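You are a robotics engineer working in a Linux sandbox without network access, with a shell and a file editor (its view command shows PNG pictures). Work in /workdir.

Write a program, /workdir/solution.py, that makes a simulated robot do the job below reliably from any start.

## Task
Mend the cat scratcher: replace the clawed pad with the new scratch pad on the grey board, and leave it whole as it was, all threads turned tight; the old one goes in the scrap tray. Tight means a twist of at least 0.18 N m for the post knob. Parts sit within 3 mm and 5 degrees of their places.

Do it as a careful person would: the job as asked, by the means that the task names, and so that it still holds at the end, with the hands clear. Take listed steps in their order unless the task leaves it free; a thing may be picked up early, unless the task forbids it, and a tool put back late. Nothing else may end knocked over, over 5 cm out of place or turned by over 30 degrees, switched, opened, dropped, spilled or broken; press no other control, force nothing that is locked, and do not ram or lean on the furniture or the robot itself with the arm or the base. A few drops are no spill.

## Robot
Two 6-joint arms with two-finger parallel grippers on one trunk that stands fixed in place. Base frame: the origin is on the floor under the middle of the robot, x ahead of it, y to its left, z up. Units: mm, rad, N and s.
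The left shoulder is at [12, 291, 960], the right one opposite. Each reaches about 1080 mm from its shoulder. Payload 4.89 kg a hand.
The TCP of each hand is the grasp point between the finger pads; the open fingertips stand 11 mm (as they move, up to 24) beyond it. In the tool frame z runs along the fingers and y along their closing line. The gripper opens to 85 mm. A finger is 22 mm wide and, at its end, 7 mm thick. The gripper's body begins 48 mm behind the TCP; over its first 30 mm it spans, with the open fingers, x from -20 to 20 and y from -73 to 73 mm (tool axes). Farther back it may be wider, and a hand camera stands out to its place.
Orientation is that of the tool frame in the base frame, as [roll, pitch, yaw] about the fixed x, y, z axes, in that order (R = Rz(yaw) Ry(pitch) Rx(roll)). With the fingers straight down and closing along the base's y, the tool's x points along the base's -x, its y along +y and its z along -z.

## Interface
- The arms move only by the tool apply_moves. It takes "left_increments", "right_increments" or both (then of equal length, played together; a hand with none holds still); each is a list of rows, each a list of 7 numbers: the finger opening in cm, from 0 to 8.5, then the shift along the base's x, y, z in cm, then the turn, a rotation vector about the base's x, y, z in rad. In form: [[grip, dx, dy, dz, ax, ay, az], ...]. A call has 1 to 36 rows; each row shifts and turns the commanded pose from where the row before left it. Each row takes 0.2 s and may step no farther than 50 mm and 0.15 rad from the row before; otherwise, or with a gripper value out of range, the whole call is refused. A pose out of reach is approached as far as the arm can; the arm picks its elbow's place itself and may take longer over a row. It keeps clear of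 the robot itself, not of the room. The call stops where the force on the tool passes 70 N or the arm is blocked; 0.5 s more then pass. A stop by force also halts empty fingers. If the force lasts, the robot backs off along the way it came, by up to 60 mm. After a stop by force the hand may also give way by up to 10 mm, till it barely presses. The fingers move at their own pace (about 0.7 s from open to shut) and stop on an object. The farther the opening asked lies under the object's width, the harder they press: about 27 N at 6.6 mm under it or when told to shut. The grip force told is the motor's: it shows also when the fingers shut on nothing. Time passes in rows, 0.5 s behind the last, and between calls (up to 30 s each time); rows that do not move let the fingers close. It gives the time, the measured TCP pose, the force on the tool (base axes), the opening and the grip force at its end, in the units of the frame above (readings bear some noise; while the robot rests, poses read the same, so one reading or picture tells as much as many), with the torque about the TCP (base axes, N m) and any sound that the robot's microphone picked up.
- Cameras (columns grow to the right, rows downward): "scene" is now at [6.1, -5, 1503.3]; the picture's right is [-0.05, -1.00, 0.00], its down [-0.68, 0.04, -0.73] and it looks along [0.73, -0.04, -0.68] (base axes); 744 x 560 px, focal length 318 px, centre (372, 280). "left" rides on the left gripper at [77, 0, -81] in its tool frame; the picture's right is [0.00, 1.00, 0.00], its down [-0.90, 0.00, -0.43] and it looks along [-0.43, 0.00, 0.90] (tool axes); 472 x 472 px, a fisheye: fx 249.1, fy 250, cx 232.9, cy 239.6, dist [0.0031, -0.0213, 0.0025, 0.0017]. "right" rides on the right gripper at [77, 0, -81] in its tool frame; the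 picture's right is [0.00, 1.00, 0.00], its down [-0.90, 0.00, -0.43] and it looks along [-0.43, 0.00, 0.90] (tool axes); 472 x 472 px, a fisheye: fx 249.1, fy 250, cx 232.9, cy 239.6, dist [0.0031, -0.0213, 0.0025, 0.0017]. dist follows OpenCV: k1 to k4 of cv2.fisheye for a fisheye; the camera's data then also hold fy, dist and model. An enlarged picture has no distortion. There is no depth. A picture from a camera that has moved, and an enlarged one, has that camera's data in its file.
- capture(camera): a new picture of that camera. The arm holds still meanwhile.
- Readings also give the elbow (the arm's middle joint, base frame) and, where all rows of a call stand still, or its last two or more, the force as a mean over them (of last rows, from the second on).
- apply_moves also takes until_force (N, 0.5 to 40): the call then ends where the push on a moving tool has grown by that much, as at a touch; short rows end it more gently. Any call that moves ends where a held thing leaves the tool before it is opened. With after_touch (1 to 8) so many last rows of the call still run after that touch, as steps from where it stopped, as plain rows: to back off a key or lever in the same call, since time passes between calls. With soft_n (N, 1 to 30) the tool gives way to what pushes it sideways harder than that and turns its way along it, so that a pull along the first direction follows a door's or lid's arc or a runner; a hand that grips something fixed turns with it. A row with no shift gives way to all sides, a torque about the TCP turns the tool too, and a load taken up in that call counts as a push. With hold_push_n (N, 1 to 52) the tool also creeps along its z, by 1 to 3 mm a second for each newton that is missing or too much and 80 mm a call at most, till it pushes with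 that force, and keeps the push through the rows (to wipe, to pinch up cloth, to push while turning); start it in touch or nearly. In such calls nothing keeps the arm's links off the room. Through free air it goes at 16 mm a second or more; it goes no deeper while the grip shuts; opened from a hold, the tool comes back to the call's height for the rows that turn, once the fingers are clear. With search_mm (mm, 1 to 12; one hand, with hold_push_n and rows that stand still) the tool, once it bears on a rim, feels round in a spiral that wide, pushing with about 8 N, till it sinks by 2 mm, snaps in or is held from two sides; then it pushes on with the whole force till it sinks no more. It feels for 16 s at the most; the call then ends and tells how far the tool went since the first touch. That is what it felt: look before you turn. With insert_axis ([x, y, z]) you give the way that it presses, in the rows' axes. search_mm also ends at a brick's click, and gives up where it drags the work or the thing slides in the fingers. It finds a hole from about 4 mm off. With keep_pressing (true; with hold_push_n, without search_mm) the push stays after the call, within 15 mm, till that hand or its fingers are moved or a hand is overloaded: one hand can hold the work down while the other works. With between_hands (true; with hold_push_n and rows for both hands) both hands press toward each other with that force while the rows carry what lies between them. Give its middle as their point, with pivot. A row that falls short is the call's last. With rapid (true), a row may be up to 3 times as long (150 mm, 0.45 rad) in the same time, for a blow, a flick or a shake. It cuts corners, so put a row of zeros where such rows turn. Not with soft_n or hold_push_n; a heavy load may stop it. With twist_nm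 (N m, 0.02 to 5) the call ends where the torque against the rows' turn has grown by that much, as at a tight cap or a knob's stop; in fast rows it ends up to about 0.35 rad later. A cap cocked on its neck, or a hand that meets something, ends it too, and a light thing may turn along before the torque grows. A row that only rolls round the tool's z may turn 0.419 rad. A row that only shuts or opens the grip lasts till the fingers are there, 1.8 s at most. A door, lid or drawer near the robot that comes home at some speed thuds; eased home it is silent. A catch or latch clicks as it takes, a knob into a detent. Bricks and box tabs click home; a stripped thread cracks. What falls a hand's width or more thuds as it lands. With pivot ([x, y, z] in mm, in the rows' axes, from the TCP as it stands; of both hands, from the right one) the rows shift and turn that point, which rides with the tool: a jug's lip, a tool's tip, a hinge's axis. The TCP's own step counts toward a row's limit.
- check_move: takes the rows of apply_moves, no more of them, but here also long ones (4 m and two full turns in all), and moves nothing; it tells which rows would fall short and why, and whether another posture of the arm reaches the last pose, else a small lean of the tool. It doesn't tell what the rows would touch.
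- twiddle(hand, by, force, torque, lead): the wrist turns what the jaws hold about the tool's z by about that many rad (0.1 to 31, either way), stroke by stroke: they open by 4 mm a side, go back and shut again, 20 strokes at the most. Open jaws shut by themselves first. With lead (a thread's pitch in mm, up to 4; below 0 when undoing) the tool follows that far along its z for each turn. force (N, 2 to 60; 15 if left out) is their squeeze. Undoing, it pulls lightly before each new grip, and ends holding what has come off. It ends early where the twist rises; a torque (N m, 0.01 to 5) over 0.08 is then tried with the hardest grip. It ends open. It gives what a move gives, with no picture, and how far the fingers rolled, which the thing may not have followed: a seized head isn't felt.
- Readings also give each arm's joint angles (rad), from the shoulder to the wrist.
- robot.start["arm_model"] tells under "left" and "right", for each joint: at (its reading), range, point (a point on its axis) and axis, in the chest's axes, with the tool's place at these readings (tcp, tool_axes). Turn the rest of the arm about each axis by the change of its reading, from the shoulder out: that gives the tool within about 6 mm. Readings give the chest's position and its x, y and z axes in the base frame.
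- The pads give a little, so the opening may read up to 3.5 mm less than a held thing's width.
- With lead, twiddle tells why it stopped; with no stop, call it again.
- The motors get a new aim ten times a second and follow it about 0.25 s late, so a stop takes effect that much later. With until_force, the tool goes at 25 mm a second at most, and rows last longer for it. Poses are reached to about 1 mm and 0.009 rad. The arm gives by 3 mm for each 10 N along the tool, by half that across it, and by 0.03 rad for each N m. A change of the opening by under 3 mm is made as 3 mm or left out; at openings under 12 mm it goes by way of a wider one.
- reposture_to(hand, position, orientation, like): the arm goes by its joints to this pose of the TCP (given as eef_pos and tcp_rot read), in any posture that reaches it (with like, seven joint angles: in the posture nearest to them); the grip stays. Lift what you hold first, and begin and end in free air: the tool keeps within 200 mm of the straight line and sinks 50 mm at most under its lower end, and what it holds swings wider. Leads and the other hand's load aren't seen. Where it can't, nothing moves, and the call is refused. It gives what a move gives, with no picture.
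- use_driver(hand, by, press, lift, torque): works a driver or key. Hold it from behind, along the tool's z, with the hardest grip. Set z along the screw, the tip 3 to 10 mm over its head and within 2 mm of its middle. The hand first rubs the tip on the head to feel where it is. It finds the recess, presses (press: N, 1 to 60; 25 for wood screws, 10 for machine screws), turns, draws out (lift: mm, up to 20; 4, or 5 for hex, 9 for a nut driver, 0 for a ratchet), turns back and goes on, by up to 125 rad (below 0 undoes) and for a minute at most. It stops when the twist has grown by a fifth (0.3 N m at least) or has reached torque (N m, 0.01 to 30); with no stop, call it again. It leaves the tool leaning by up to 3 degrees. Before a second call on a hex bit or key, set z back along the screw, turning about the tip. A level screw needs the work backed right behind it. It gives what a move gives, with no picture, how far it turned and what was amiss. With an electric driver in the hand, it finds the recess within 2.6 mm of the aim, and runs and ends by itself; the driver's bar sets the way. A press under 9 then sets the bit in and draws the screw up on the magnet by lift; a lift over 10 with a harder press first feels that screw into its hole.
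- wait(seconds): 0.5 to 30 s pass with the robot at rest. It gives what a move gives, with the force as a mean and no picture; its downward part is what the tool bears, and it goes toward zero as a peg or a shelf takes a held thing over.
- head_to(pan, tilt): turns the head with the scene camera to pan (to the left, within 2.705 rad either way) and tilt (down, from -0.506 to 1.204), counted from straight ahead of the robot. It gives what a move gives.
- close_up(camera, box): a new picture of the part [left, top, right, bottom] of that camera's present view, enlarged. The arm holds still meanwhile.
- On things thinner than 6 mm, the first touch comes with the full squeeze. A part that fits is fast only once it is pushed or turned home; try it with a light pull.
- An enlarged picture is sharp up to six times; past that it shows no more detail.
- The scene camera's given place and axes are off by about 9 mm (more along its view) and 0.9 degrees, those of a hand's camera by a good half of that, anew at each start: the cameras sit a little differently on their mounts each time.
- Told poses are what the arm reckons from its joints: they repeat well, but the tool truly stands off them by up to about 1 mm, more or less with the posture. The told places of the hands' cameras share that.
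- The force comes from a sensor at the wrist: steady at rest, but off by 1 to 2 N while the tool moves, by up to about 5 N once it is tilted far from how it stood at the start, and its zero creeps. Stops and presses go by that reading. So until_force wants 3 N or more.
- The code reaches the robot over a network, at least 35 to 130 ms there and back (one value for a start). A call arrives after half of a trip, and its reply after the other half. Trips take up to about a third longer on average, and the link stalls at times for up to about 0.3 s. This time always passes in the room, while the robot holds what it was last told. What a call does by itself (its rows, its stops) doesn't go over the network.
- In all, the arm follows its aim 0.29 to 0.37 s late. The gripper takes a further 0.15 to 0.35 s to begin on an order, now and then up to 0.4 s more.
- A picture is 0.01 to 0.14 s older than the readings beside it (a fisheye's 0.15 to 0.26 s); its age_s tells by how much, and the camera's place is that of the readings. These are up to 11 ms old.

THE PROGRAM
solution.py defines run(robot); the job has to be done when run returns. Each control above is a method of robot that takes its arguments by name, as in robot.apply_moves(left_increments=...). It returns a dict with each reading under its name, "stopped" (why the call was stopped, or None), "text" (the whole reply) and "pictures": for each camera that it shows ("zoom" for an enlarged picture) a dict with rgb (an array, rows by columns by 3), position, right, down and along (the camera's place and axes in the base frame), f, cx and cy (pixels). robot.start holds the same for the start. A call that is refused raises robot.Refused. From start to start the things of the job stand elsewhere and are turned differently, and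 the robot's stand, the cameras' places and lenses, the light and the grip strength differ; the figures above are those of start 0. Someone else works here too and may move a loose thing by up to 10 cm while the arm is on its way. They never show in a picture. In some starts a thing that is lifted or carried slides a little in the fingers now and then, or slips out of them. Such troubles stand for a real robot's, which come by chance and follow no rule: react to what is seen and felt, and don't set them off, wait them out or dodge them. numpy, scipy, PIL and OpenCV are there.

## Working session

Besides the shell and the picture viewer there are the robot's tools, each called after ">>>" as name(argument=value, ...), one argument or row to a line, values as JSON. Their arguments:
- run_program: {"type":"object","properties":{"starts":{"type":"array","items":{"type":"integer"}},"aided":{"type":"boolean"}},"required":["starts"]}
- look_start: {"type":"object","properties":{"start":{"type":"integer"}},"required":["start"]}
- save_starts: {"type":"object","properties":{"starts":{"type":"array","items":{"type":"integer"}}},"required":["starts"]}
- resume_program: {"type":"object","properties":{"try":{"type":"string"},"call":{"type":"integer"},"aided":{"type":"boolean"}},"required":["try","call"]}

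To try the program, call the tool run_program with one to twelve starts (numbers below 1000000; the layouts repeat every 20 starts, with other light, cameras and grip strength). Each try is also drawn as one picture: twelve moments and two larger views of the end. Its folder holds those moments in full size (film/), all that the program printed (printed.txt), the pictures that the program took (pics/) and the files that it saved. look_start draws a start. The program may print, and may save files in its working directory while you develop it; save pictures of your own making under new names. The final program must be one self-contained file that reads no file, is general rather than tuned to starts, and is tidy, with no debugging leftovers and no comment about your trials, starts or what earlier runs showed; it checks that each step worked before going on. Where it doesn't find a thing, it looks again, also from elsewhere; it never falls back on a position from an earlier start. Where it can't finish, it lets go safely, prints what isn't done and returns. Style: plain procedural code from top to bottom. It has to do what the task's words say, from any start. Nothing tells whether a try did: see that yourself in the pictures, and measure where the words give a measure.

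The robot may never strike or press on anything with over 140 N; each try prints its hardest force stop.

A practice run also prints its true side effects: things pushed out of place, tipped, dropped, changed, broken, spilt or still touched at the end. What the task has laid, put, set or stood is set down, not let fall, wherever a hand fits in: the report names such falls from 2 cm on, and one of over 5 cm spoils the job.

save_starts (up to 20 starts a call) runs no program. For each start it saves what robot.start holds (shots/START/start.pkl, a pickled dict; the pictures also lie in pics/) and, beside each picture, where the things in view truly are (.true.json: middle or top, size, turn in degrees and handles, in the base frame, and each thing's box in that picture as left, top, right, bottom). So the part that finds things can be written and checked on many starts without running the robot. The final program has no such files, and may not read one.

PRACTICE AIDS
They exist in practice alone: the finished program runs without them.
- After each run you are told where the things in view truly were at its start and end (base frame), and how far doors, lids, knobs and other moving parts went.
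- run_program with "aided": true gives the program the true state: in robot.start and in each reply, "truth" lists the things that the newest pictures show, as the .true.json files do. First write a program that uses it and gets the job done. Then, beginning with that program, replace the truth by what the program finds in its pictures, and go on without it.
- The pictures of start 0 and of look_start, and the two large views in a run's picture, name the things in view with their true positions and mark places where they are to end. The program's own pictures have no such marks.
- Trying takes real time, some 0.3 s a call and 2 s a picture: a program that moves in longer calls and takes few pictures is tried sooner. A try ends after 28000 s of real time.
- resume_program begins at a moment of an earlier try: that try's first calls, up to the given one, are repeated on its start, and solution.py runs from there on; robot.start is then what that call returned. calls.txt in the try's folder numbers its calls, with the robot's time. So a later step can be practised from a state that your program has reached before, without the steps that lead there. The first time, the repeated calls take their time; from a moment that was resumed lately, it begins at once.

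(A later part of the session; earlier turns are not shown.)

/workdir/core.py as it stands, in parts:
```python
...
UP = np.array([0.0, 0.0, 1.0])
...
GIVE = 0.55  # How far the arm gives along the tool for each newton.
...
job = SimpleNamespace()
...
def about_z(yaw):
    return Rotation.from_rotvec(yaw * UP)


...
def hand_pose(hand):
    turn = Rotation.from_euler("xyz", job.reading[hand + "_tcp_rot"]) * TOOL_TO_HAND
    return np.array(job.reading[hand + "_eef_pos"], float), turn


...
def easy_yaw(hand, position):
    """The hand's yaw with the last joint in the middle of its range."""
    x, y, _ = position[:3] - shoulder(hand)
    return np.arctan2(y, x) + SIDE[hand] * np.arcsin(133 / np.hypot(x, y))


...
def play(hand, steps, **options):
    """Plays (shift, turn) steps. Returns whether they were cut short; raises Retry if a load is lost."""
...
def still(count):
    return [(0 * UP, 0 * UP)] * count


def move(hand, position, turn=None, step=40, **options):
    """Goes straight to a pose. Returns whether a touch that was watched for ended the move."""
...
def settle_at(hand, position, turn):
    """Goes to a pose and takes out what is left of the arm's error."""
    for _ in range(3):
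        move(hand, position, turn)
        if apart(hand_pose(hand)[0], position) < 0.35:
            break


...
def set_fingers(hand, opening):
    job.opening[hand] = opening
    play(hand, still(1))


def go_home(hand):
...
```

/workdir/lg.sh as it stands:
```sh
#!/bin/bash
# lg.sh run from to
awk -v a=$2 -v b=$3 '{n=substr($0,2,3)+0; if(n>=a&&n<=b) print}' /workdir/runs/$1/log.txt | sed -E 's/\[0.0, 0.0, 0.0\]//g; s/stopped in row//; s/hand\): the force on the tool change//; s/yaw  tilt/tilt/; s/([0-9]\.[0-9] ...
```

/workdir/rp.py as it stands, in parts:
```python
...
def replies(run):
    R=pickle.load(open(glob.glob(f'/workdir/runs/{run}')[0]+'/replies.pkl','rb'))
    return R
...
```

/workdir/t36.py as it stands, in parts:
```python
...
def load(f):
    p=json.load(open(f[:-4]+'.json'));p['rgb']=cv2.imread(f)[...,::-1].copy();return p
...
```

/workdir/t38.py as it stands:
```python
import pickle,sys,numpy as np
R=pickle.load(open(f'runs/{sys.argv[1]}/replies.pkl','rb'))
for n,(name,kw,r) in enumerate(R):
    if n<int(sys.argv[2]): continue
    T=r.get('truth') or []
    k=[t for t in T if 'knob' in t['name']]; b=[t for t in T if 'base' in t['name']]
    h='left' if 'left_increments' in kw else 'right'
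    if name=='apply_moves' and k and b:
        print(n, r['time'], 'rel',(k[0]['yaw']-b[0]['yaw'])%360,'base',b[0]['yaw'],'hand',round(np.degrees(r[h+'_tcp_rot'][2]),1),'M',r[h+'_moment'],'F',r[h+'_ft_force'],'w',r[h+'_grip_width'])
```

```bash
cd /workdir && cat core.py > solution.py && cat >> solution.py <<'EOF'

def run(robot):
    job.robot, job.reading, job.held, job.hand, job.clear = robot, robot.start, None, "left", 1000
    job.opening = {"left": 23.96, "right": 85}
    def get(n):
        return [t for t in job.reading["truth"] if n in t["name"]]
    def rel():
        b = get("base")[0]
        return (get("knob")[0]["yaw"] - b["yaw"]) % 360
    def series(n, step, rest=1):
        out = []
        for k in range(n):
            play("left", [(0 * UP, step * UP)] + still(rest))
            out.append(f"{job.reading['left_moment'][2]:.2f}@{rel():.0f}")
        print(" ".join(out), "F", job.reading["left_ft_force"], "z", job.reading["left_eef_pos"][2], "base", get("base")[0]["yaw"], "collar", get("collar")[0]["yaw"], "pads", [t["yaw"] for t in get("scratch pad")])
    series(19, -0.04)
    set_fingers("left", 58); set_fingers("left", 60)
    go_home("left")
    job.opening["left"] = 58
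    p = np.array([765.3, 17.3, 960.0]); t = about_z(easy_yaw("left", p))
    move("left", p + 60 * UP, t); settle_at("left", p + 40 * UP, t); move("left", p, t, step=5); settle_at("left", p, t)
    print("back", rel(), get("knob")[0]["centre"], job.reading["left_moment"], job.reading["left_eef_pos"])
    set_fingers("left", 0); print("gripped", rel(), job.reading["left_moment"], job.reading["left_ft_force"], job.reading["left_gripper_force"])
    play("left", [(-5 * UP, 0 * UP)] + still(1)); print("pressed", rel(), job.reading["left_moment"], job.reading["left_ft_force"])
    series(35, -0.012, 2)
    set_fingers("left", 58); print("released", rel(), job.reading["left_moment"])
    job.reading = robot.wait(seconds=30)
    move("left", p, t, step=5)
    set_fingers("left", 24); play("left", [(-3 * UP, 0 * UP)] + still(1))
    series(25, 0.02)
    set_fingers("left", 58)
EOF
```

```text
(no output)
```

>>> resume_program(
  try="021_start216",
  call=391,
  aided=true,
)

```text
start 216: the program ran to its end; ended at 845 s after 99 calls; force stops 0; side effects: none; picture: runs/030_start216/film.png
truly, at the start (base frame, mm): scratcher base middle [765.0, 17.0, 844.0], turned -114.0 degrees; scratch pad middle [765.0, 17.0, 785.0], turned -174.0 degrees; scratch pad middle [765.0, 17.0, 815.0], turned -84.0 degrees; scratch pad middle [765.0, 17.0, 845.0], turned -174.0 degrees; scratch pad middle [780.0, -274.0, 761.0], turned -9.0 degrees; scratch pad middle [765.0, 17.0, 905.0], turned 176.0 degrees; post collar middle [765.0, 17.0, 927.0], turned -114.0 degrees; post knob middle [765.0, 17.0, 949.0], turned -114.0 degrees; clawed pad middle [765.0, 17.0, 875.0], turned -94.0 degrees; scrap top [787.0, 329.0, 744.0], turned -114.0 degrees
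truly, at the end (base frame, mm): scratcher base middle [765.0, 18.0, 844.0], turned -115.0 degrees; scratch pad middle [765.0, 18.0, 785.0], turned -175.0 degrees; scratch pad middle [765.0, 18.0, 815.0], turned -85.0 degrees; scratch pad middle [765.0, 18.0, 845.0], turned -175.0 degrees; scratch pad middle [764.0, 18.0, 875.0], turned 82.0 degrees; scratch pad middle [765.0, 18.0, 905.0], turned 175.0 degrees; post collar middle [765.0, 19.0, 927.0], turned -116.0 degrees; post knob middle [765.0, 18.0, 949.0], turned 71.0 degrees; clawed pad middle [785.0, 328.0, 759.0], turned -25.0 degrees; scrap top [787.0, 329.0, 744.0], turned -114.0 degrees; grey board middle [795.0, -254.0, 743.0], turned -84.0 degrees; scratcher leaflet middle [1076.0, -115.0, 873.0], turned -81.0 degrees; scrap tray middle [787.0, 329.0, 757.0], turned -114.0 degrees
0.02@233 0.03@230 0.06@228 0.05@226 0.10@223 0.11@221 0.11@219 0.13@216 0.14@214 0.16@212 0.20@211 0.21@209 0.20@208 0.25@206 0.21@205 0.24@203 0.24@203 0.25@203 0.21@203 F [-0.4, -2.3, 3.9] z 957.0 base -115.0 collar -116.0 pads [-175.0, -85.0, -175.0, 82.0, 175.0]
back 203.0 [765.0, 18.0, 949.0] [-0.09, -0.08, -0.02] [765.5, 17.8, 959.9]
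gripped 203.0 [-0.11, -0.12, -0.1] [-0.8, 0.7, 0.2] 21.4
pressed 203.0 [-0.07, -0.02, 0.03] [-2.1, 1.5, 9.4]
0.05@202 0.05@201 0.05@200 0.05@200 0.04@199 0.04@198 -0.02@197 0.12@197 0.11@196 0.16@196 0.14@195 0.12@194 0.16@194 0.18@193 0.15@192 0.20@192 0.21@191 0.17@191 0.20@190 0.21@189 0.19@189 0.27@189 0.22@188 0.25@187 0.20@187 0.26@186 0.25@186 0.21@185 0.30@185 0.27@185 0.30@185 0.32@185 0.21@185 0.29@185 0.29@185 F [-0.8, 0.9, 5.3] z 957.5 base -115.0 collar -116.0 pads [-175.0, -85.0, -175.0, 82.0, 175.0]
released 185.0 [-0.12, -0.04, -0.02]
-0.26@185 -0.23@185 -0.21@185 -0.21@185 -0.18@185 -0.21@185 -0.22@185 -0.22@185 -0.24@185 -0.20@185 -0.18@185 -0.21@185 -0.22@185 -0.29@185 -0.41@185 -0.44@185 -0.41@185 -0.42@185 -0.39@185 -0.38@185 -0.32@185 -0.38@185 -0.38@185 -0.38@185 -0.44@186 F [0.3, 1.9, 1.5] z 955.2 base -115.0 collar -116.0 pads [-175.0, -85.0, -175.0, 82.0, 175.0]
```

```bash
cd /workdir && cp core.py solution.py
```

```text
(no output)
```

```bash
cd /workdir && ./lg.sh 021_start216 0 32 200 | tail -22; cat > t39.py <<'EOF'
import pickle,sys,glob,numpy as np
for d in sorted(glob.glob('runs/02[14]_*')):
    try: R=pickle.load(open(d+'/replies.pkl','rb'))
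    except Exception: continue
    out=[]
    for name,kw,r in R:
        T=r.get('truth') or []
        k=[t for t in T if 'knob' in t['name']]; b=[t for t in T if 'base' in t['name']]
        if k and b: out.append(((k[0]['yaw']-b[0]['yaw'])%360,k[0]['centre'][2]))
    if out: print(d[5:],out[0],out[-1])
EOF
timeout 300 python t39.py
```

```text
[ 1 0.0] survey
021_start212 (0.0, 949.0) (226.0, 949.0)
021_start213 (0.0, 949.0) (236.0, 949.0)
021_start214 (0.0, 949.0) (232.0, 949.0)
021_start215 (0.0, 949.0) (191.0, 949.0)
021_start216 (0.0, 949.0) (204.0, 949.0)
021_start217 (0.0, 949.0) (206.0, 949.0)
021_start218 (0.0, 949.0) (219.0, 949.0)
021_start219 (0.0, 949.0) (232.0, 949.0)
021_start223 (0.0, 949.0) (235.0, 949.0)
021_start225 (0.0, 949.0) (284.0, 755.0)
021_start226 (0.0, 949.0) (154.0, 949.0)
021_start231 (0.0, 949.0) (225.0, 949.0)
024_start305 (0.0, 949.0) (199.0, 949.0)
024_start307 (0.0, 949.0) (209.0, 949.0)
024_start312 (0.0, 949.0) (217.0, 949.0)
024_start313 (0.0, 949.0) (221.0, 949.0)
024_start314 (0.0, 949.0) (189.0, 949.0)
024_start315 (0.0, 949.0) (166.0, 949.0)
024_start316 (0.0, 949.0) (207.0, 949.0)
024_start317 (0.0, 949.0) (200.0, 949.0)
024_start318 (0.0, 949.0) (215.0, 949.0)
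024_start319 (0.0, 949.0) (216.0, 949.0)
024_start327 (0.0, 949.0) (187.0, 949.0)
024_start331 (0.0, 949.0) (184.0, 949.0)
```

```bash
cd /workdir && sed -n 1,30p runs/021_start216/log.txt | cut -c1-200; python t38.py 021_start216 0 | awk '$1<125' | cut -c1-140 | head -100
```

```text
[  1    0.0] survey
[ 38   71.5]   =set_fingers 0 w 0.0 gf 17.8 F [-0.3, 0.2, -0.4] at [765.3, 17.6, 1021.5] lastfit 0.83 [762.5, 16.4, 940.7] [0.0, 0.0, 0.0]
[ 39   71.5]   mv l {'until_force': 4} STOP stopped in row 26 (left hand): the force on the tool changed [765.3, 17.3, 987.5] F [-0.3, -0.1, 0.2] Mz 0.0 w 0.0
[ 40   78.7]   =seek True scrap tray [776.2, 324.2, 741.7] [158.7, 0.0, 0.0] merit 0.97 | err [-10.8, -4.8, 19.7] yaw 2.7 tilt 0 (scrap tray)
[ 40   78.7]   =seek True new pad [798.5, -281.6, 740.8] [172.4, -8.0, -1.0] merit 0.97 | err [18.5, -7.6, -5.2] yaw 1.4 tilt 0 (scratch pad)
[ 40   78.7] =survey post [765.2, 17.2, 932.8] | err [0.2, 0.2] base yaw -114.0 main left err [('left', [0.2, -1.3, 7.9], [0.0, -0.5, 0.1]), ('right', [5.5, -2.5, 10.1], [0.0, -0.1, -0.2])] tray [776.
[ 40   78.7] unscrew_knob
[ 42   82.8]   mv l {'until_force': 6}  [765.3, 17.3, 958.8] F [-0.2, 0.8, 0.6] Mz 0.0 w 57.5
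[ 47   92.0]   =straddle_knob rise 0.33 support 0.87 [765.2, 17.6, 933.1] [0.0, 0.0, 0.0] | err [0.2, 0.6, -0.5] yaw  tilt 0 (post knob) | err [0.2, 0.6] base yaw -114.0
[ 48   93.4]   =set_fingers 23.9638324201106 w 37.7 gf 22.2 F [-0.8, -0.8, 0.2] at [765.3, 16.9, 959.0] lastfit 0.87 [765.2, 17.6, 933.1] [0.0, 0.0, 0.0]
[ 50   94.3]   mv l {'twist_nm': 1.5}  [765.4, 16.7, 958.9] F [-1.2, 1.0, 9.2] Mz 0.0 w 37.7
[ 51   96.6]   mv l {'twist_nm': 0.2}  [765.3, 17.0, 959.7] F [-2.2, 0.6, 9.5] Mz -0.02 w 37.7
[ 53  102.9]   =set_fingers 57.9638324201106 w 58.0 gf 0.1 F [-0.7, 0.5, 0.4] at [765.3, 17.0, 959.7] lastfit 0.87 [765.2, 17.6, 933.1] [0.0, 0.0, 0.0]
[ 56  108.3]   =straddle_knob rise 1.44 support 0.84 [765.4, 17.3, 934.3] [0.0, 0.0, 0.0] | err [0.4, 0.3, -0.4] yaw  tilt 0 (post knob) | err [0.4, 0.3] base yaw -114.0
[ 57  109.7]   =set_fingers 23.9638324201106 w 37.9 gf 22.1 F [0.1, -0.5, 0.4] at [765.7, 17.0, 960.8] lastfit 0.84 [765.4, 17.3, 934.3] [0.0, 0.0, 0.0]
[ 59  110.7]   mv l {'twist_nm': 1.5}  [765.5, 17.0, 960.8] F [-1.6, 0.1, 11.5] Mz -0.04 w 37.9
[ 60  112.6]   mv l {'twist_nm': 0.2}  [765.6, 16.9, 961.4] F [-1.4, 0.4, 9.8] Mz -0.02 w 37.9
[ 62  118.8]   =set_fingers 57.9638324201106 w 58.0 gf 0.1 F [0.1, 0.0, 0.4] at [765.6, 16.8, 961.4] lastfit 0.84 [765.4, 17.3, 934.3] [0.0, 0.0, 0.0]
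[ 65  124.2]   =straddle_knob rise 2.29 support 0.85 [765.5, 17.6, 935.1] [0.0, 0.0, 0.0] | err [0.5, 0.6, -1.5] yaw  tilt 0 (post knob) | err [0.5, 0.6] base yaw -114.0
[ 66  125.8]   =set_fingers 23.9638324201106 w 37.7 gf 21.6 F [-0.8, -2.1, 0.6] at [765.6, 16.9, 961.3] lastfit 0.85 [765.5, 17.6, 935.1] [0.0, 0.0, 0.0]
[ 68  126.8]   mv l {'twist_nm': 1.5}  [765.5, 17.0, 961.1] F [-0.8, -2.7, 11.0] Mz -0.04 w 37.7
[ 69  128.8]   mv l {'twist_nm': 0.2}  [765.5, 16.9, 961.7] F [-0.9, -2.9, 9.4] Mz -0.04 w 37.7
[ 71  134.9]   =set_fingers 57.9638324201106 w 58.4 gf 0.0 F [-0.2, 0.2, -0.2] at [765.5, 18.0, 961.0] lastfit 0.85 [765.5, 17.6, 935.1] [0.0, 0.0, 0.0]
[ 76  142.9]   =straddle_knob rise 3.49 support 0.82 [765.2, 17.7, 936.3] [0.0, 0.0, 0.0] | err [0.2, 0.7, -1.3] yaw  tilt 0 (post knob) | err [0.2, 0.7] base yaw -114.0
[ 77  144.5]   =set_fingers 23.9638324201106 w 37.7 gf 21.6 F [0.4, -2.4, 0.4] at [765.8, 16.9, 962.8] lastfit 0.82 [765.2, 17.7, 936.3] [0.0, 0.0, 0.0]
[ 79  145.5]   mv l {'twist_nm': 0.2}  [765.8, 17.0, 962.5] F [-1.8, -0.8, 10.2] Mz -0.04 w 37.7
[ 80  147.5]   mv l {'twist_nm': 0.2}  [765.7, 16.9, 963.1] F [-0.6, -2.3, 9.2] Mz -0.05 w 37.7
[ 82  153.5]   =set_fingers 57.9638324201106 w 58.0 gf 0.0 F [-0.6, 0.1, 0.2] at [765.5, 17.8, 962.1] lastfit 0.82 [765.2, 17.7, 936.3] [0.0, 0.0, 0.0]
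[ 84  157.5]   =straddle_knob rise 5.55 support 0.93 [765.6, 17.6, 938.4] [0.0, 0.0, 0.0] | err [0.6, 0.6, -0.3] yaw  tilt 0 (post knob) | err [0.6, 0.6] base yaw -114.0
[ 85  159.2]   =set_fingers 23.9638324201106 w 37.9 gf 21.8 F [-0.7, -2.2, -0.1] at [765.8, 17.0, 962.4] lastfit 0.93 [765.6, 17.6, 938.4] [0.0, 0.0, 0.0]
1 3.2 rel 0.0 base -114.0 hand -151.2 M [-0.06, -0.14, 0.0] F [-0.8, 0.3, -0.5] w 85.3
2 6.4 rel 0.0 base -114.0 hand 151.4 M [-0.07, 0.01, 0.0] F [0.1, 0.5, -0.1] w 85.3
6 12.6 rel 0.0 base -114.0 hand -157.2 M [0.04, -0.02, -0.01] F [0.0, -0.3, -0.1] w 85.3
7 13.9 rel 0.0 base -114.0 hand -157.2 M [-0.07, 0.05, -0.01] F [0.5, 0.4, 0.2] w 85.3
10 16.0 rel 0.0 base -114.0 hand -157.3 M [0.01, 0.03, -0.01] F [0.4, -0.2, 0.1] w 85.3
12 18.1 rel 0.0 base -114.0 hand -157.2 M [-0.05, 0.0, -0.01] F [0.0, 0.3, 0.5] w 85.3
14 22.6 rel 0.0 base -114.0 hand 76.7 M [0.05, 0.03, -0.01] F [0.4, -0.4, 0.7] w 85.3
16 30.4 rel 0.0 base -114.0 hand -31.2 M [-0.07, 0.08, -0.01] F [0.6, 0.4, 0.4] w 85.3
18 34.9 rel 0.0 base -114.0 hand -157.2 M [0.0, 0.03, -0.01] F [0.3, 0.0, 0.8] w 85.3
20 36.5 rel 0.0 base -114.0 hand -157.1 M [-0.03, 0.0, -0.01] F [0.1, 0.2, 0.2] w 85.3
21 41.2 rel 0.0 base -114.0 hand 151.4 M [-0.04, 0.11, -0.01] F [0.8, 0.3, 0.3] w 85.3
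22 45.8 rel 0.0 base -114.0 hand 159.6 M [-0.06, -0.11, -0.01] F [-0.7, 0.3, -0.1] w 85.3
23 47.2 rel 0.0 base -114.0 hand 160.1 M [-0.06, -0.07, -0.01] F [-0.5, 0.4, -0.3] w 85.3
26 49.2 rel 0.0 base -114.0 hand 159.6 M [-0.06, -0.21, 0.0] F [-1.5, 0.3, 0.0] w 85.3
28 51.4 rel 0.0 base -114.0 hand 160.1 M [-0.07, 0.0, -0.01] F [-0.1, 0.5, -0.2] w 85.3
30 55.9 rel 0.0 base -114.0 hand 33.9 M [-0.02, 0.0, 0.01] F [0.1, 0.1, 0.1] w 85.3
32 63.6 rel 0.0 base -114.0 hand -74.3 M [-0.09, -0.04, -0.01] F [-0.4, 0.6, -0.2] w 85.3
34 68.2 rel 0.0 base -114.0 hand 159.7 M [-0.05, -0.08, 0.0] F [-0.6, 0.3, -0.7] w 85.3
36 69.8 rel 0.0 base -114.0 hand 159.8 M [-0.02, -0.05, -0.01] F [-0.4, 0.1, -0.1] w 85.3
37 71.5 rel 0.0 base -114.0 hand 159.8 M [-0.03, -0.04, 0.0] F [-0.3, 0.2, -0.4] w 0.0
38 77.4 rel 0.0 base -114.0 hand 159.8 M [0.01, -0.04, 0.0] F [-0.3, -0.1, 0.2] w 0.0
39 78.7 rel 0.0 base -114.0 hand 159.8 M [-0.09, -0.1, -0.01] F [-0.7, 0.5, 0.2] w 0.0
40 82.8 rel 0.0 base -114.0 hand 159.8 M [-0.01, -0.03, 0.01] F [-0.3, 0.0, 0.1] w 57.5
41 85.2 rel 0.0 base -114.0 hand 159.8 M [-0.12, -0.03, 0.0] F [-0.2, 0.8, 0.6] w 57.5
42 87.8 rel 0.0 base -114.0 hand -0.6 M [-0.03, -0.09, 0.0] F [-0.7, 0.1, -0.1] w 57.5
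44 89.3 rel 0.0 base -114.0 hand -1.1 M [-0.16, -0.06, 0.01] F [-0.4, 1.0, 0.3] w 57.5
45 90.6 rel 0.0 base -114.0 hand -0.6 M [0.0, -0.1, -0.01] F [-0.7, -0.2, 0.1] w 57.5
46 92.0 rel 0.0 base -114.0 hand -0.6 M [-0.07, 0.0, 0.0] F [0.0, 0.4, 0.0] w 57.5
47 93.4 rel 0.0 base -114.0 hand -0.6 M [-0.2, -0.11, -0.01] F [-0.8, -0.8, 0.2] w 37.7
48 94.3 rel 0.0 base -114.0 hand -0.6 M [-0.03, -0.09, -0.01] F [-2.2, 0.4, 9.4] w 37.7
49 96.6 rel 34.0 base -114.0 hand 33.6 M [-0.08, 0.0, 0.0] F [-1.2, 1.0, 9.2] w 37.7
50 100.0 rel 320.0 base -114.0 hand -40.1 M [-0.05, -0.01, -0.02] F [-2.2, 0.6, 9.5] w 37.7
51 101.2 rel 320.0 base -114.0 hand -40.0 M [-0.11, -0.1, -0.02] F [-0.8, 0.1, 0.9] w 37.7
52 102.9 rel 320.0 base -114.0 hand -40.0 M [-0.08, -0.09, 0.01] F [-0.7, 0.5, 0.4] w 58.0
53 106.7 rel 320.0 base -114.0 hand -0.9 M [-0.02, 0.0, 0.01] F [0.0, 0.1, 0.1] w 58.0
55 108.3 rel 320.0 base -114.0 hand -0.8 M [0.0, -0.01, 0.01] F [-0.1, 0.0, -0.2] w 58.0
56 109.7 rel 320.0 base -114.0 hand -0.2 M [-0.08, 0.01, 0.0] F [0.1, -0.5, 0.4] w 37.9
57 110.7 rel 320.0 base -114.0 hand -0.2 M [-0.06, 0.08, 0.0] F [-1.4, 0.8, 10.8] w 37.9
58 112.6 rel 354.0 base -114.0 hand 33.7 M [0.02, -0.03, -0.04] F [-1.6, 0.1, 11.5] w 37.9
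59 116.0 rel 280.0 base -114.0 hand -39.8 M [0.01, 0.02, -0.02] F [-1.4, 0.4, 9.8] w 37.9
60 117.2 rel 280.0 base -114.0 hand -39.7 M [-0.05, -0.05, 0.0] F [-0.1, 0.2, 0.8] w 37.9
61 118.8 rel 280.0 base -114.0 hand -39.7 M [-0.01, 0.0, -0.01] F [0.1, 0.0, 0.4] w 58.0
62 122.7 rel 280.0 base -114.0 hand -0.5 M [-0.03, -0.07, -0.01] F [-0.5, 0.2, 0.0] w 58.0
64 124.2 rel 280.0 base -114.0 hand -0.9 M [0.01, -0.04, -0.01] F [-0.1, -0.1, 0.5] w 58.0
65 125.8 rel 280.0 base -114.0 hand -0.9 M [-0.08, -0.13, 0.0] F [-0.8, -2.1, 0.6] w 37.7
66 126.8 rel 280.0 base -114.0 hand -0.9 M [-0.09, -0.09, 0.03] F [-1.7, -2.4, 11.1] w 37.7
67 128.8 rel 314.0 base -114.0 hand 33.4 M [-0.07, -0.09, -0.04] F [-0.8, -2.7, 11.0] w 37.7
68 132.1 rel 240.0 base -114.0 hand -40.2 M [-0.03, 0.02, -0.04] F [-0.9, -2.9, 9.4] w 37.7
69 133.3 rel 240.0 base -114.0 hand -40.1 M [-0.15, -0.03, -0.03] F [0.1, -2.7, 1.9] w 37.7
70 134.9 rel 240.0 base -114.0 hand -40.1 M [-0.04, -0.02, -0.01] F [-0.2, 0.2, -0.2] w 58.4
71 138.6 rel 240.0 base -114.0 hand -0.4 M [0.06, 0.02, -0.01] F [0.2, -0.4, -0.3] w 58.4
73 140.2 rel 240.0 base -114.0 hand -0.9 M [0.02, 0.01, -0.01] F [0.1, -0.1, 0.1] w 58.4
74 141.6 rel 240.0 base -114.0 hand -0.9 M [-0.06, 0.0, -0.01] F [0.0, 0.4, -0.2] w 58.4
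75 142.9 rel 240.0 base -114.0 hand -0.4 M [-0.02, -0.07, 0.0] F [-0.5, 0.2, 0.5] w 58.4
76 144.5 rel 240.0 base -114.0 hand -0.4 M [-0.09, 0.01, -0.01] F [0.4, -2.4, 0.4] w 37.7
77 145.5 rel 240.0 base -114.0 hand -0.4 M [-0.09, -0.02, -0.04] F [-1.4, -1.1, 10.6] w 37.7
78 147.5 rel 274.0 base -114.0 hand 33.8 M [-0.07, -0.09, -0.04] F [-1.8, -0.8, 10.2] w 37.7
79 151.0 rel 201.0 base -114.0 hand -39.6 M [0.07, -0.12, -0.05] F [-0.6, -2.3, 9.2] w 37.7
80 152.1 rel 201.0 base -114.0 hand -39.5 M [0.05, -0.2, -0.05] F [-0.1, -3.1, 2.4] w 37.7
81 153.5 rel 201.0 base -114.0 hand -39.5 M [-0.03, -0.08, -0.01] F [-0.6, 0.1, 0.2] w 58.0
82 157.5 rel 201.0 base -114.0 hand -1.0 M [-0.08, -0.08, -0.01] F [-0.6, 0.5, 0.0] w 58.0
84 159.2 rel 201.0 base -114.0 hand -0.9 M [-0.08, -0.07, 0.0] F [-0.7, -2.2, -0.1] w 37.9
85 160.2 rel 201.0 base -114.0 hand -0.9 M [-0.04, -0.03, 0.01] F [-1.8, -2.5, 10.3] w 37.9
86 162.1 rel 235.0 base -114.0 hand 33.2 M [-0.12, -0.12, -0.02] F [-2.0, -1.6, 10.8] w 37.9
87 165.5 rel 162.0 base -114.0 hand -39.9 M [-0.13, 0.0, -0.04] F [-0.1, -2.4, 9.4] w 37.9
88 166.7 rel 162.0 base -114.0 hand -39.8 M [-0.16, -0.04, -0.03] F [0.8, -3.0, 1.9] w 37.9
89 168.7 rel 162.0 base -114.0 hand -39.7 M [-0.05, -0.08, 0.0] F [-0.6, 0.4, -0.2] w 58.0
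90 172.7 rel 162.0 base -114.0 hand -1.0 M [-0.12, -0.05, 0.01] F [-0.5, 0.7, 0.5] w 58.0
92 174.2 rel 162.0 base -114.0 hand -0.9 M [-0.16, -0.11, 0.0] F [-0.8, 1.1, 0.1] w 58.0
93 175.6 rel 162.0 base -114.0 hand -0.4 M [-0.09, -0.06, 0.0] F [-0.5, 0.6, 0.3] w 58.0
94 177.0 rel 162.0 base -114.0 hand -0.9 M [-0.02, -0.1, -0.01] F [-0.7, 0.1, 0.0] w 58.0
95 178.6 rel 162.0 base -114.0 hand -0.9 M [-0.1, -0.04, 0.02] F [0.0, -2.2, 0.0] w 37.7
96 179.5 rel 162.0 base -114.0 hand -0.9 M [0.0, 0.04, 0.03] F [-4.5, -1.6, 10.6] w 37.7
97 181.5 rel 196.0 base -114.0 hand 33.2 M [-0.05, 0.04, -0.04] F [-2.8, -3.8, 10.6] w 37.7
98 184.9 rel 121.0 base -114.0 hand -40.0 M [-0.05, 0.12, -0.03] F [-1.4, 0.8, 9.4] w 37.2
99 186.1 rel 121.0 base -114.0 hand -39.8 M [-0.01, 0.01, -0.01] F [0.6, -2.9, 2.2] w 37.2
100 187.4 rel 121.0 base -114.0 hand -39.8 M [-0.08, 0.02, 0.01] F [0.1, 0.5, -0.1] w 58.4
101 191.4 rel 121.0 base -114.0 hand -0.7 M [0.03, 0.01, -0.01] F [0.1, -0.4, -0.3] w 58.4
103 192.9 rel 121.0 base -114.0 hand -0.6 M [-0.01, -0.02, -0.01] F [-0.1, -0.2, -0.1] w 58.4
104 194.3 rel 121.0 base -114.0 hand -0.7 M [-0.08, -0.01, -0.01] F [-0.1, -2.5, -0.6] w 37.7
105 195.4 rel 121.0 base -114.0 hand -0.7 M [-0.02, 0.05, -0.03] F [-0.8, -1.8, 9.9] w 37.7
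106 197.5 rel 156.0 base -114.0 hand 33.4 M [-0.15, 0.01, -0.04] F [-0.9, -1.0, 10.6] w 37.7
107 200.9 rel 82.0 base -114.0 hand -40.2 M [-0.07, 0.08, -0.04] F [-0.7, 0.6, 9.0] w 37.7
108 202.0 rel 82.0 base -114.0 hand -40.0 M [-0.11, -0.02, -0.01] F [0.1, 0.6, 1.9] w 37.7
109 205.0 rel 82.0 base -114.0 hand -40.0 M [-0.05, -0.05, 0.01] F [-0.3, 0.2, -0.8] w 37.7
110 206.2 rel 82.0 base -114.0 hand -40.0 M [-0.07, -0.04, 0.0] F [-0.3, 0.4, -0.9] w 37.7
111 207.9 rel 83.0 base -114.0 hand -40.0 M [-0.07, -0.03, -0.01] F [-0.3, 0.4, -0.7] w 37.7
112 212.9 rel 293.0 base -114.0 hand 170.7 M [-0.09, 0.02, 0.0] F [0.1, 0.6, 0.1] w 37.7
113 215.1 rel 293.0 base -114.0 hand 170.7 M [-0.18, -0.06, -0.01] F [-0.5, 1.1, 0.2] w 37.7
115 216.6 rel 293.0 base -114.0 hand 170.2 M [-0.12, -0.14, 0.01] F [-1.0, 0.7, 0.2] w 37.7
116 220.2 rel 293.0 base -114.0 hand 170.2 M [-0.11, -0.01, 0.01] F [0.0, 0.4, 0.7] w 37.7
118 222.7 rel 293.0 base -114.0 hand 170.2 M [0.02, -0.05, 0.0] F [-0.5, -0.3, 0.0] w 55.6
119 224.9 rel 293.0 base -114.0 hand 170.2 M [-0.04, 0.0, 0.0] F [0.0, 0.2, -0.3] w 55.6
121 227.0 rel 293.0 base -114.0 hand 170.2 M [-0.05, -0.03, 0.0] F [-0.3, 0.2, -0.3] w 85.3
122 229.2 rel 293.0 base -114.0 hand 160.0 M [-0.13, -0.05, 0.01] F [-0.5, 0.8, -0.1] w 85.3
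123 230.5 rel 293.0 base -114.0 hand 159.5 M [-0.05, -0.04, 0.0] F [-0.3, 0.3, 0.1] w 85.3
```

```bash
cd /workdir && cat > exp_head.py <<'EOF'

def run(robot):
    job.robot, job.reading, job.held, job.hand, job.clear = robot, robot.start, None, "left", 1000
    job.opening = {"left": 23.96, "right": 85}
    def get(n):
        return [t for t in job.reading["truth"] if n in t["name"]]
    def rel():
        b = get("base")[0]
        return (get("knob")[0]["yaw"] - b["yaw"]) % 360
    def series(label, n, step, rest=1):
        out = []
        for k in range(n):
            play("left", [(0 * UP, step * UP)] + still(rest))
            out.append(f"{job.reading['left_moment'][2]:.2f}@{rel():.0f}/{job.reading['left_ft_force'][2]:.0f}")
        print(label, " ".join(out), "base", get("base")[0]["yaw"], "collar", get("collar")[0]["yaw"])
    def regrip(press, roll=0.0, grip=24):
        set_fingers("left", 58)
        p, t = hand_pose("left")
        move("left", np.array([765.3, 17.5, 959.0]), about_z(roll) * t)
        set_fingers("left", grip)
        play("left", [(-press * GIVE * UP, 0 * UP)] + still(1))
EOF
cat core.py exp_head.py > solution.py && cat >> solution.py <<'EOF'
    series("undo p0", 14, 0.04)
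    regrip(0, -0.5); series("tighten p0", 22, -0.04)
    regrip(10, 0.5); series("tighten p10", 25, -0.04)
    regrip(0, 0.5); series("undo p0", 14, 0.04)
    set_fingers("left", 58)
EOF
```

```text
(no output)
```

>>> resume_program(
  try="021_start216",
  call=47,
  aided=true,
)

```text
start 216: the program ran to its end; ended at 205 s after 88 calls; force stops 0; side effects: none; picture: runs/031_start216/film.png
truly, at the start (base frame, mm): scratcher base middle [765.0, 17.0, 844.0], turned -114.0 degrees; scratch pad middle [765.0, 17.0, 785.0], turned -174.0 degrees; scratch pad middle [765.0, 17.0, 815.0], turned -84.0 degrees; scratch pad middle [765.0, 17.0, 845.0], turned -174.0 degrees; scratch pad middle [780.0, -274.0, 761.0], turned -9.0 degrees; scratch pad middle [765.0, 17.0, 905.0], turned 176.0 degrees; post collar middle [765.0, 17.0, 927.0], turned -114.0 degrees; post knob middle [765.0, 17.0, 949.0], turned -114.0 degrees; clawed pad middle [765.0, 17.0, 875.0], turned -94.0 degrees; scrap top [787.0, 329.0, 744.0], turned -114.0 degrees
truly, at the end (base frame, mm): scratcher base middle [762.0, 17.0, 844.0], turned -109.0 degrees; scratch pad middle [762.0, 17.0, 785.0], turned -169.0 degrees; scratch pad middle [762.0, 17.0, 815.0], turned -79.0 degrees; scratch pad middle [762.0, 17.0, 845.0], turned -169.0 degrees; scratch pad middle [780.0, -274.0, 761.0], turned -9.0 degrees; scratch pad middle [762.0, 17.0, 905.0], turned -178.0 degrees; post collar middle [762.0, 17.0, 927.0], turned -110.0 degrees; post knob middle [762.0, 17.0, 949.0], turned -94.0 degrees; clawed pad middle [762.0, 17.0, 875.0], turned -89.0 degrees; scrap top [787.0, 329.0, 744.0], turned -114.0 degrees; grey board middle [795.0, -254.0,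 743.0], turned -84.0 degrees; scratcher leaflet middle [1076.0, -115.0, 873.0], turned -81.0 degrees; scrap tray middle [787.0, 329.0, 757.0], turned -114.0 degrees
undo p0 -0.17@1/1 -0.12@4/1 -0.09@6/1 -0.14@8/0 -0.12@10/0 -0.10@13/0 -0.11@15/-0 -0.09@17/-1 -0.06@20/0 -0.06@22/-0 -0.04@24/0 -0.03@27/0 -0.04@29/-0 -0.03@31/0 base -114.0 collar -114.0
tighten p0 0.03@29/0 0.04@27/0 0.04@25/0 0.04@22/0 0.05@20/0 0.04@18/0 0.08@16/-0 0.11@14/0 0.08@14/0 0.03@14/0 -0.01@14/1 -0.04@14/0 -0.04@14/0 0.04@14/2 -0.03@14/2 -0.02@14/2 0.09@14/2 0.03@14/2 0.03@14/3 0.04@14/4 0.00@14/4 0.01@13/4 base -115.0 collar -115.0
tighten p10 0.02@11/9 0.04@10/8 0.13@7/10 0.16@6/9 0.03@3/8 0.05@1/9 0.03@359/9 0.05@357/10 0.03@355/9 0.09@352/8 0.03@350/8 0.07@348/10 0.02@348/9 0.00@348/10 0.04@347/10 0.02@347/11 -0.02@347/12 -0.02@347/10 -0.03@347/11 -0.03@347/10 0.03@347/13 0.00@347/12 -0.02@347/13 -0.01@347/13 0.00@347/11 base -115.0 collar -115.0
undo p0 -0.02@348/-0 -0.15@350/-0 -0.12@351/2 -0.05@354/7 -0.08@355/7 -0.12@357/7 -0.14@358/9 -0.06@1/8 -0.07@3/8 -0.07@5/8 -0.08@8/6 -0.07@10/9 -0.06@12/8 -0.08@15/9 base -109.0 collar -110.0
```

```bash
cd /workdir && cat core.py exp_head.py > solution.py && cat >> solution.py <<'EOF'
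    series("tighten p5.5", 19, -0.04)
    regrip(0, 0.0); series("undo p0", 10, 0.04)
    regrip(0, 0.0); series("tighten p0", 10, -0.04)
    regrip(5.5, 0.4); series("tighten p5.5", 6, -0.04)
    regrip(10, 0.24); series("tighten p10", 12, -0.04)
    regrip(15, 0.48); series("tighten p15", 14, -0.04)
    regrip(15, 0.0); series("undo p15", 10, 0.04)
    set_fingers("left", 58)
EOF
```

```text
(no output)
```

>>> resume_program(
  try="021_start216",
  call=391,
  aided=true,
)

```text
start 216: the program ran to its end; ended at 811 s after 106 calls; force stops 0; side effects: none; picture: runs/032_start216/film.png
truly, at the start (base frame, mm): scratcher base middle [765.0, 17.0, 844.0], turned -114.0 degrees; scratch pad middle [765.0, 17.0, 785.0], turned -174.0 degrees; scratch pad middle [765.0, 17.0, 815.0], turned -84.0 degrees; scratch pad middle [765.0, 17.0, 845.0], turned -174.0 degrees; scratch pad middle [780.0, -274.0, 761.0], turned -9.0 degrees; scratch pad middle [765.0, 17.0, 905.0], turned 176.0 degrees; post collar middle [765.0, 17.0, 927.0], turned -114.0 degrees; post knob middle [765.0, 17.0, 949.0], turned -114.0 degrees; clawed pad middle [765.0, 17.0, 875.0], turned -94.0 degrees; scrap top [787.0, 329.0, 744.0], turned -114.0 degrees
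truly, at the end (base frame, mm): scratcher base middle [764.0, 18.0, 844.0], turned -122.0 degrees; scratch pad middle [764.0, 18.0, 785.0], turned 177.0 degrees; scratch pad middle [764.0, 18.0, 815.0], turned -93.0 degrees; scratch pad middle [764.0, 18.0, 845.0], turned 177.0 degrees; scratch pad middle [764.0, 17.0, 875.0], turned 74.0 degrees; scratch pad middle [764.0, 17.0, 905.0], turned 166.0 degrees; post collar middle [764.0, 18.0, 927.0], turned -132.0 degrees; post knob middle [764.0, 18.0, 949.0], turned 55.0 degrees; clawed pad middle [785.0, 328.0, 759.0], turned -25.0 degrees; scrap top [787.0, 329.0, 744.0], turned -114.0 degrees; grey board middle [795.0, -254.0, 743.0], turned -84.0 degrees; scratcher leaflet middle [1076.0, -115.0, 873.0], turned -81.0 degrees; scrap tray middle [787.0, 329.0, 757.0], turned -114.0 degrees
tighten p5.5 0.02@233/5 0.03@230/5 0.06@228/6 0.05@226/6 0.10@223/5 0.11@221/5 0.11@219/6 0.13@216/6 0.14@214/6 0.16@212/6 0.20@211/5 0.21@209/6 0.20@208/6 0.25@206/5 0.21@205/6 0.24@203/6 0.24@203/4 0.25@203/4 0.21@203/4 base -115.0 collar -116.0
undo p0 -0.35@203/-0 -0.27@203/2 -0.27@203/-0 -0.21@203/-0 -0.18@203/0 -0.21@203/0 -0.13@203/0 -0.22@202/2 -0.38@202/0 -0.42@202/1 base -114.0 collar -115.0
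tighten p0 0.13@202/-0 0.20@202/2 0.20@203/-0 0.21@202/2 0.24@203/0 0.19@202/-0 0.36@203/-0 0.35@203/-0 0.30@203/-0 0.31@203/0 base -122.0 collar -123.0
tighten p5.5 0.15@203/5 0.13@203/5 0.11@203/5 0.09@203/3 0.29@203/4 0.39@203/3 base -122.0 collar -123.0
tighten p10 0.06@201/10 0.07@199/9 0.06@197/8 -0.02@195/9 0.11@194/8 0.15@193/8 0.06@193/7 0.13@193/7 0.26@193/6 0.31@191/7 0.37@191/5 0.36@189/5 base -122.0 collar -123.0
tighten p15 0.03@187/13 0.04@185/15 0.02@182/14 0.14@180/14 0.25@178/14 0.32@177/14 0.33@175/15 0.24@173/14 0.30@172/14 0.24@171/14 0.37@170/14 0.10@168/14 0.18@167/13 0.13@165/14 base -122.0 collar -133.0
undo p15 -0.02@166/22 -0.04@168/21 -0.14@169/22 -0.17@171/22 -0.09@172/21 -0.08@174/21 -0.08@175/21 -0.10@176/21 -0.08@177/22 -0.24@178/22 base -122.0 collar -132.0
```

```bash
cd /workdir && cp core.py solution.py
```

```text
(no output)
```

```bash
cd /workdir && cmp core.py solution.py && cmp core.py runs/026_start412/solution.py && sed -n 45,305p core.py
```

```text
def solid(profile, half=(0, 0)):
    """Points on rings of (radius, height), drawn apart by half into a rounded box."""
    angle = (np.arange(72) + 0.5) * np.pi / 36
    ring = np.c_[np.cos(angle), np.sin(angle)]
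    return np.vstack([np.c_[r * ring + np.sign(ring) * half, np.full(72, z)] for r, z in profile])


KNOB_SHAPE = [(solid([(19, 0), (19, 22), (10, 30.7)]), "red")]
CAP_SHAPE = KNOB_SHAPE + [(solid([(26, -14), (26, 0)]), "teal")]
COLLAR_SHAPE = [(solid([(26, 0), (26, 14)]), "teal")]
PAD_SHAPE = [(solid([(27, 0), (27, 30)], (48, 0)), "tan"), (solid([(12.75, 30)]), "hole")]
STUD_SHAPE = [(solid([(4, -1), (4, 13.3), (3.4, 14)]), "steel")]
TRAY_SHAPE = [(solid([(10, 0), (10, 35)], (94, 59)), "red")]


def new_thing(name, shape, grip_height=0.0, offsets=(0.0,), roughness=1.0):
    """A thing to find and move. grip is where the TCP holds it, from the middle of its underside,
    and offsets are the places along it where it can be held, the best first."""
    length, width, height = shape[0][0].max(0)
    radius = width if width < 30 else 10
    return SimpleNamespace(name=name, shape=shape, colour=shape[0][1], roughness=roughness,
                           grip=np.array([offsets[0], 0, grip_height]), offsets=list(offsets),
                           radius=radius, height=height, is_round=length < width + 1,
                           half=np.array([length, width]) - radius, pose=None, on_post=False,
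                           lay_at=None, seat=None, yaw=0.0, beneath=0.0)


def new_pad(name):
    return new_thing(name, PAD_SHAPE, 26, (35.0, 0.0, -35.0))


def wrap(angle, period=2 * np.pi):
    return (angle + period / 2) % period - period / 2


def about_z(yaw):
    return Rotation.from_rotvec(yaw * UP)


def upright(position, yaw=0.0):
    return np.array([*position, yaw, 0, 0], float)


def turn_of(pose):
    return Rotation.from_rotvec([pose[4], pose[5], 0]) * about_z(pose[3])


def placed(points, pose):
    return turn_of(pose).apply(points) + pose[:3]


def apart(a, b):
    """Level distance."""
    return np.linalg.norm(np.asarray(a)[..., :2] - np.asarray(b)[..., :2], axis=-1)


def gap_to(points, thing, pose):
    """Level distance of points from a thing's outline, below zero within it."""
    local = (points[..., :2] - pose[:2]) @ about_z(pose[3]).as_matrix()[:2, :2]
    return np.linalg.norm(np.maximum(np.abs(local) - thing.half, 0), axis=-1) - thing.radius


# ---------------------------------------------------------------- pictures

def view_of(picture):
    return SimpleNamespace(
        rgb=np.asarray(picture["rgb"], np.float32), eye=np.array(picture["position"], float),
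        axes=np.array([picture["right"], picture["down"], picture["along"]], float),
        focal=np.array([picture["f"], picture.get("fy", picture["f"])]),
        middle=np.array([picture["cx"], picture["cy"]]),
        fisheye=picture["dist"] if picture.get("model") == "fisheye" else None)


def corrected(view, error):
    """The view with its camera shifted and turned by error, given in the camera's axes."""
    view = SimpleNamespace(**vars(view))
    view.eye = view.eye + error[:3] @ view.axes
    view.axes = Rotation.from_rotvec(error[3:]).as_matrix() @ view.axes
    return view


def project(view, points):
    local = (np.asarray(points, float) - view.eye) @ view.axes.T
    aside = np.hypot(local[..., 0], local[..., 1]) + 1e-9
    angle = np.arctan2(aside, local[..., 2])
    if view.fisheye is None:
        spread = np.tan(np.minimum(angle, 1.5))
    else:
        spread = angle * (1 + sum(k * angle ** (2 * i + 2) for i, k in enumerate(view.fisheye)))
    return view.middle + view.focal * local[..., :2] * (spread / aside)[..., None]


def ray_through(view, pixel):
    offset = (pixel - view.middle) / view.focal
    spread = np.linalg.norm(offset) + 1e-9
    ray = np.r_[offset, 1 if view.fisheye is None else spread / np.tan(spread)] @ view.axes
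    return ray / np.linalg.norm(ray)


def colours_at(view, pixels):
    pixels = pixels.astype(np.float32)
    return cv2.remap(view.rgb, pixels[..., 0], pixels[..., 1], cv2.INTER_LINEAR)


def tint(rgb, colour):
    """How much of a colour there is, whatever the brightness."""
    r, g, b = np.moveaxis(np.log(rgb + 12), -1, 0)
    return {"red": r - g, "teal": g - r, "warm": r - b, "tan": g - b, "steel": -np.hypot(r - g, g - b)}[colour]


def plan_view(view, centre, radius, cell):
    """A level grid of points round centre, and the colours seen at them."""
    steps = np.arange(-radius, radius + cell / 2, cell)
    grid = np.stack(np.meshgrid(centre[0] + steps, centre[1] + steps, centre[2], indexing="ij"), -1)[:, :, 0]
    return grid, colours_at(view, project(view, grid))


def outline(view, cloud, pose):
    """Points spread along a convex solid's outline, their pixels and the outward normals there."""
    world = placed(cloud, pose)
    rays = world - view.eye
    ahead = rays.mean(0) / np.linalg.norm(rays.mean(0))
    flat = rays @ np.linalg.svd(ahead[None])[2][1:].T / (rays @ ahead)[:, None]
    hull = cv2.convexHull(np.float32(1000 * flat), returnPoints=False)[:, 0]
    hull = np.append(hull, hull[0])
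    run = np.r_[0, np.cumsum(np.linalg.norm(np.diff(project(view, world[hull]), axis=0), axis=1) + 1e-6)]
    marks = np.linspace(0, run[-1], 120, endpoint=False)
    points = np.stack([np.interp(marks, run, cloud[hull, k]) for k in range(3)], 1)
    pixels = project(view, placed(points, pose))
    along = np.roll(pixels, -1, 0) - np.roll(pixels, 1, 0)
    normals = along[:, ::-1] * [1, -1] / (np.linalg.norm(along, axis=1)[:, None] + 1e-9)
    return points, pixels, normals * np.sign(np.sum(normals * (pixels - pixels.mean(0))))


def edges(view, cloud, colour, pose, reach):
    """For each outline point, the best edge of the right colour within reach pixels, and its weight."""
    points, pixels, normals = outline(view, cloud, pose)
    count = int(2 * reach) + 3
    steps = np.arange(-count - 8, count + 9) / 2
    strips = colours_at(view, pixels[:, None] + steps[:, None] * normals[:, None])
    soft = gaussian_filter1d(strips, 2, axis=1)
    inner, outer = soft[:, 2:-14], soft[:, 14:-2]
    strength = np.linalg.norm(gaussian_filter1d(strips, 2, axis=1, order=1), axis=2)[:, 8:-8]
    strength /= soft.mean((1, 2))[:, None] + 20
    if colour in ("tan", "hole"):
        strength *= np.clip((tint(inner if colour == "tan" else outer, "warm") - 0.25) / 0.2, 0, 1)
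    else:
        within, body = tint(inner, colour), np.median(tint(strips[:, 0], colour))
        strength *= np.clip((within - tint(outer, colour)) / 0.25, 0, 1) * np.clip((within - body + 0.6) / 0.25, 0, 1)
    best = np.clip(np.argmax(strength * np.exp(-2 * (steps[8:-8] / count) ** 2), axis=1), 1, 2 * count - 1)
    before, peak, after = (strength[np.arange(len(best)), best + k] for k in (-1, 0, 1))
    shift = steps[8 + best] + 0.25 * np.clip((after - before) / np.maximum(2 * peak - before - after, 1e-9), -2, 2)
    inside = np.all((pixels > 4) & (pixels < np.array(view.rgb.shape[1::-1]) - 5), axis=1)
    return points, pixels + shift[:, None] * normals, normals, np.clip(peak / 0.03 - 0.15, 0, 1) * inside


def fit(view, shape, guess, leeway, reach, roughness=1.0, hidden=None):
    """Fits a shape's outline to the picture's edges. leeway tells how far each figure of the pose
    may be off. Returns the pose and the share of the outline that the edges bear out."""
    guess, leeway = np.array(guess, float), np.array(leeway, float)
    free = leeway > 0
    pose = guess.copy()
    scale = view.focal[0] / np.linalg.norm(guess[:3] + shape[0][0].mean(0) - view.eye)
    for span in np.maximum([reach, reach, reach / 2, reach / 4, 0], roughness) * scale:
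        found = [edges(view, cloud, colour, pose, span) for cloud, colour in shape]
        points, pixels, normals, weights = (np.concatenate(column) for column in zip(*found))
        shown = np.ones(len(points), bool) if hidden is None else ~hidden(placed(points, pose))
        weights = weights * shown

        def gaps(change):
            pose[free] = guess[free] + change * leeway[free]
            return np.sum((project(view, placed(points, pose)) - pixels) * normals, axis=1)

        def cost(change):
            misses = gaps(change) / max(span / 5, 0.5)
            return np.r_[np.sign(misses) * np.sqrt(weights * np.log1p(misses ** 2)), change]

        left = gaps(least_squares(cost, (pose - guess)[free] / leeway[free], max_nfev=12).x)
    return pose, np.sum(weights * (np.abs(left) < max(0.5 * roughness * scale, 1))) / max(shown.sum(), 1)


def best_fit(fits):
    return max(fits, key=lambda result: result[1])


def fit_twice(view, shape, guess, leeway, reach, *rest):
    """The better of a fit that reaches far and a short one, which a neighbour's edge cannot draw off."""
    return best_fit([fit(view, shape, guess, leeway, span, *rest) for span in (reach, reach / 3)])


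def spot_cap(view):
    """The knob's seat, from the largest red blob on a teal one that has their shape; else None."""
    redness = tint(cv2.GaussianBlur(view.rgb, (0, 0), 1), "red")
    redness -= np.median(redness)
    from_teal = cv2.distanceTransform(np.uint8(redness > -0.3), cv2.DIST_L2, 3)
    count, labels, stats, middles = cv2.connectedComponentsWithStats(np.uint8(redness > 0.4))
    for blob in sorted(range(1, count), key=lambda i: -stats[i, cv2.CC_STAT_AREA])[:12]:
        area = stats[blob, cv2.CC_STAT_AREA]
        if area > 30 and np.mean(from_teal[labels == blob] < 3 + np.sqrt(area) / 10) > 0.03:
            guess = view.eye + ray_through(view, middles[blob]) * view.focal[0] * np.sqrt(1400 / area) - 14 * UP
            pose, support = fit(view, CAP_SHAPE, upright(guess), [40, 40, 40, 0, 0, 0], 10)
            if support > 0.5 and pose[2] > 300:
                return pose[:3]
    return None


def likely_poses(view, thing, centre, radius):
    """Where, within radius and at centre's height, a patch has the thing's colour and outline."""
    size = np.linalg.norm(thing.half) + thing.radius + 15
    grid, rgb = plan_view(view, centre + 0.7 * thing.height * UP, radius + size, 3)
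    steps = np.arange(-(size // 3), size // 3 + 1) * 3
    patch = np.stack(np.meshgrid(steps, steps, indexing="ij"), -1)
    yaws = [0] if thing.is_round else np.arange(24) * np.pi / 24
    shade, scores = tint(rgb, thing.colour), []
    if thing.colour == "tan":  # Pale wood is not to count, whatever the camera's colour cast.
        pale = np.clip(np.median(shade) + 0.07, 0.1, 0.25)
        shade = np.clip(shade, pale, pale + 0.3)
    for yaw in yaws:
        gap = gap_to(patch, thing, upright([0, 0, 0], yaw))
        within, around = gap < -2, (gap > 3) & (gap < 14)
        scores.append(cv2.filter2D(shade, -1, within / within.sum() - around / around.sum()))
    score = np.max(scores, axis=0) * (apart(grid, centre) < radius)
    poses, least = [], max(0.06, 0.4 * score.max())
    while len(poses) < 10 and score.max() > least:
        peak = np.unravel_index(np.argmax(score), score.shape)
        poses.append(upright([*grid[peak][:2], centre[2]], yaws[np.argmax([s[peak] for s in scores])]))
        score[apart(grid, grid[peak]) < 55] = 0
    return poses


def is_clawed(view, pose):
    """Whether the top of the pad at pose is crossed by dark scratches."""
    grid = np.stack(np.meshgrid(np.arange(-62, 63), np.arange(-16, 17), 30.0, indexing="ij"), -1)[:, :, 0]
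    light = colours_at(view, project(view, placed(grid.reshape(-1, 3), pose)).reshape(125, 33, 2)).sum(2) + 30
    light = cv2.GaussianBlur(light, (0, 0), 0.7)
    scratched = light < 0.86 * cv2.morphologyEx(light, cv2.MORPH_CLOSE, np.ones((7, 1)))
    return max(scratched[:34].mean(), scratched[-34:].mean()) > 0.06


def map_bare_table(view):
    """Notes for each point of the table round the scratcher how far it is from any edge or thing."""
    grid, rgb = plan_view(view, [*job.post[:2], job.table], 700, 4)
    rgb = cv2.GaussianBlur(rgb, (0, 0), 1)
    looks = np.dstack([np.log(rgb.sum(2) + 30), tint(rgb, "red"), tint(rgb, "warm")])
    close = apart(grid, job.post) < 2 * BASE_RADIUS
    table = np.median(looks[close & (looks[..., 0] >= np.median(looks[close, 0]))], axis=0)
    bare = np.all(np.abs(looks - table) < [0.5, 0.1, 0.3], axis=2) & (np.hypot(*np.gradient(looks[..., 0])) < 0.07)

    def joined_to_scratcher(width):
        band = bare & (np.abs(grid[..., 1] - job.post[1]) < width)
        labels = cv2.connectedComponents(np.uint8(band), connectivity=4)[1]
        return np.isin(labels, np.flatnonzero(np.bincount(labels[band & close], minlength=1) > 100))

    # The floor can look like the table, and so does the table's front face.
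    bare = joined_to_scratcher(520) & (grid[..., 0] > grid[joined_to_scratcher(300), 0].min(initial=job.post[0]) - 10)
    bare[4:] &= bare[:-4].copy()
    job.grid = grid
    job.room = 4 * cv2.distanceTransform(np.pad(np.uint8(bare), 1), cv2.DIST_L2, 5)[1:-1, 1:-1]
```

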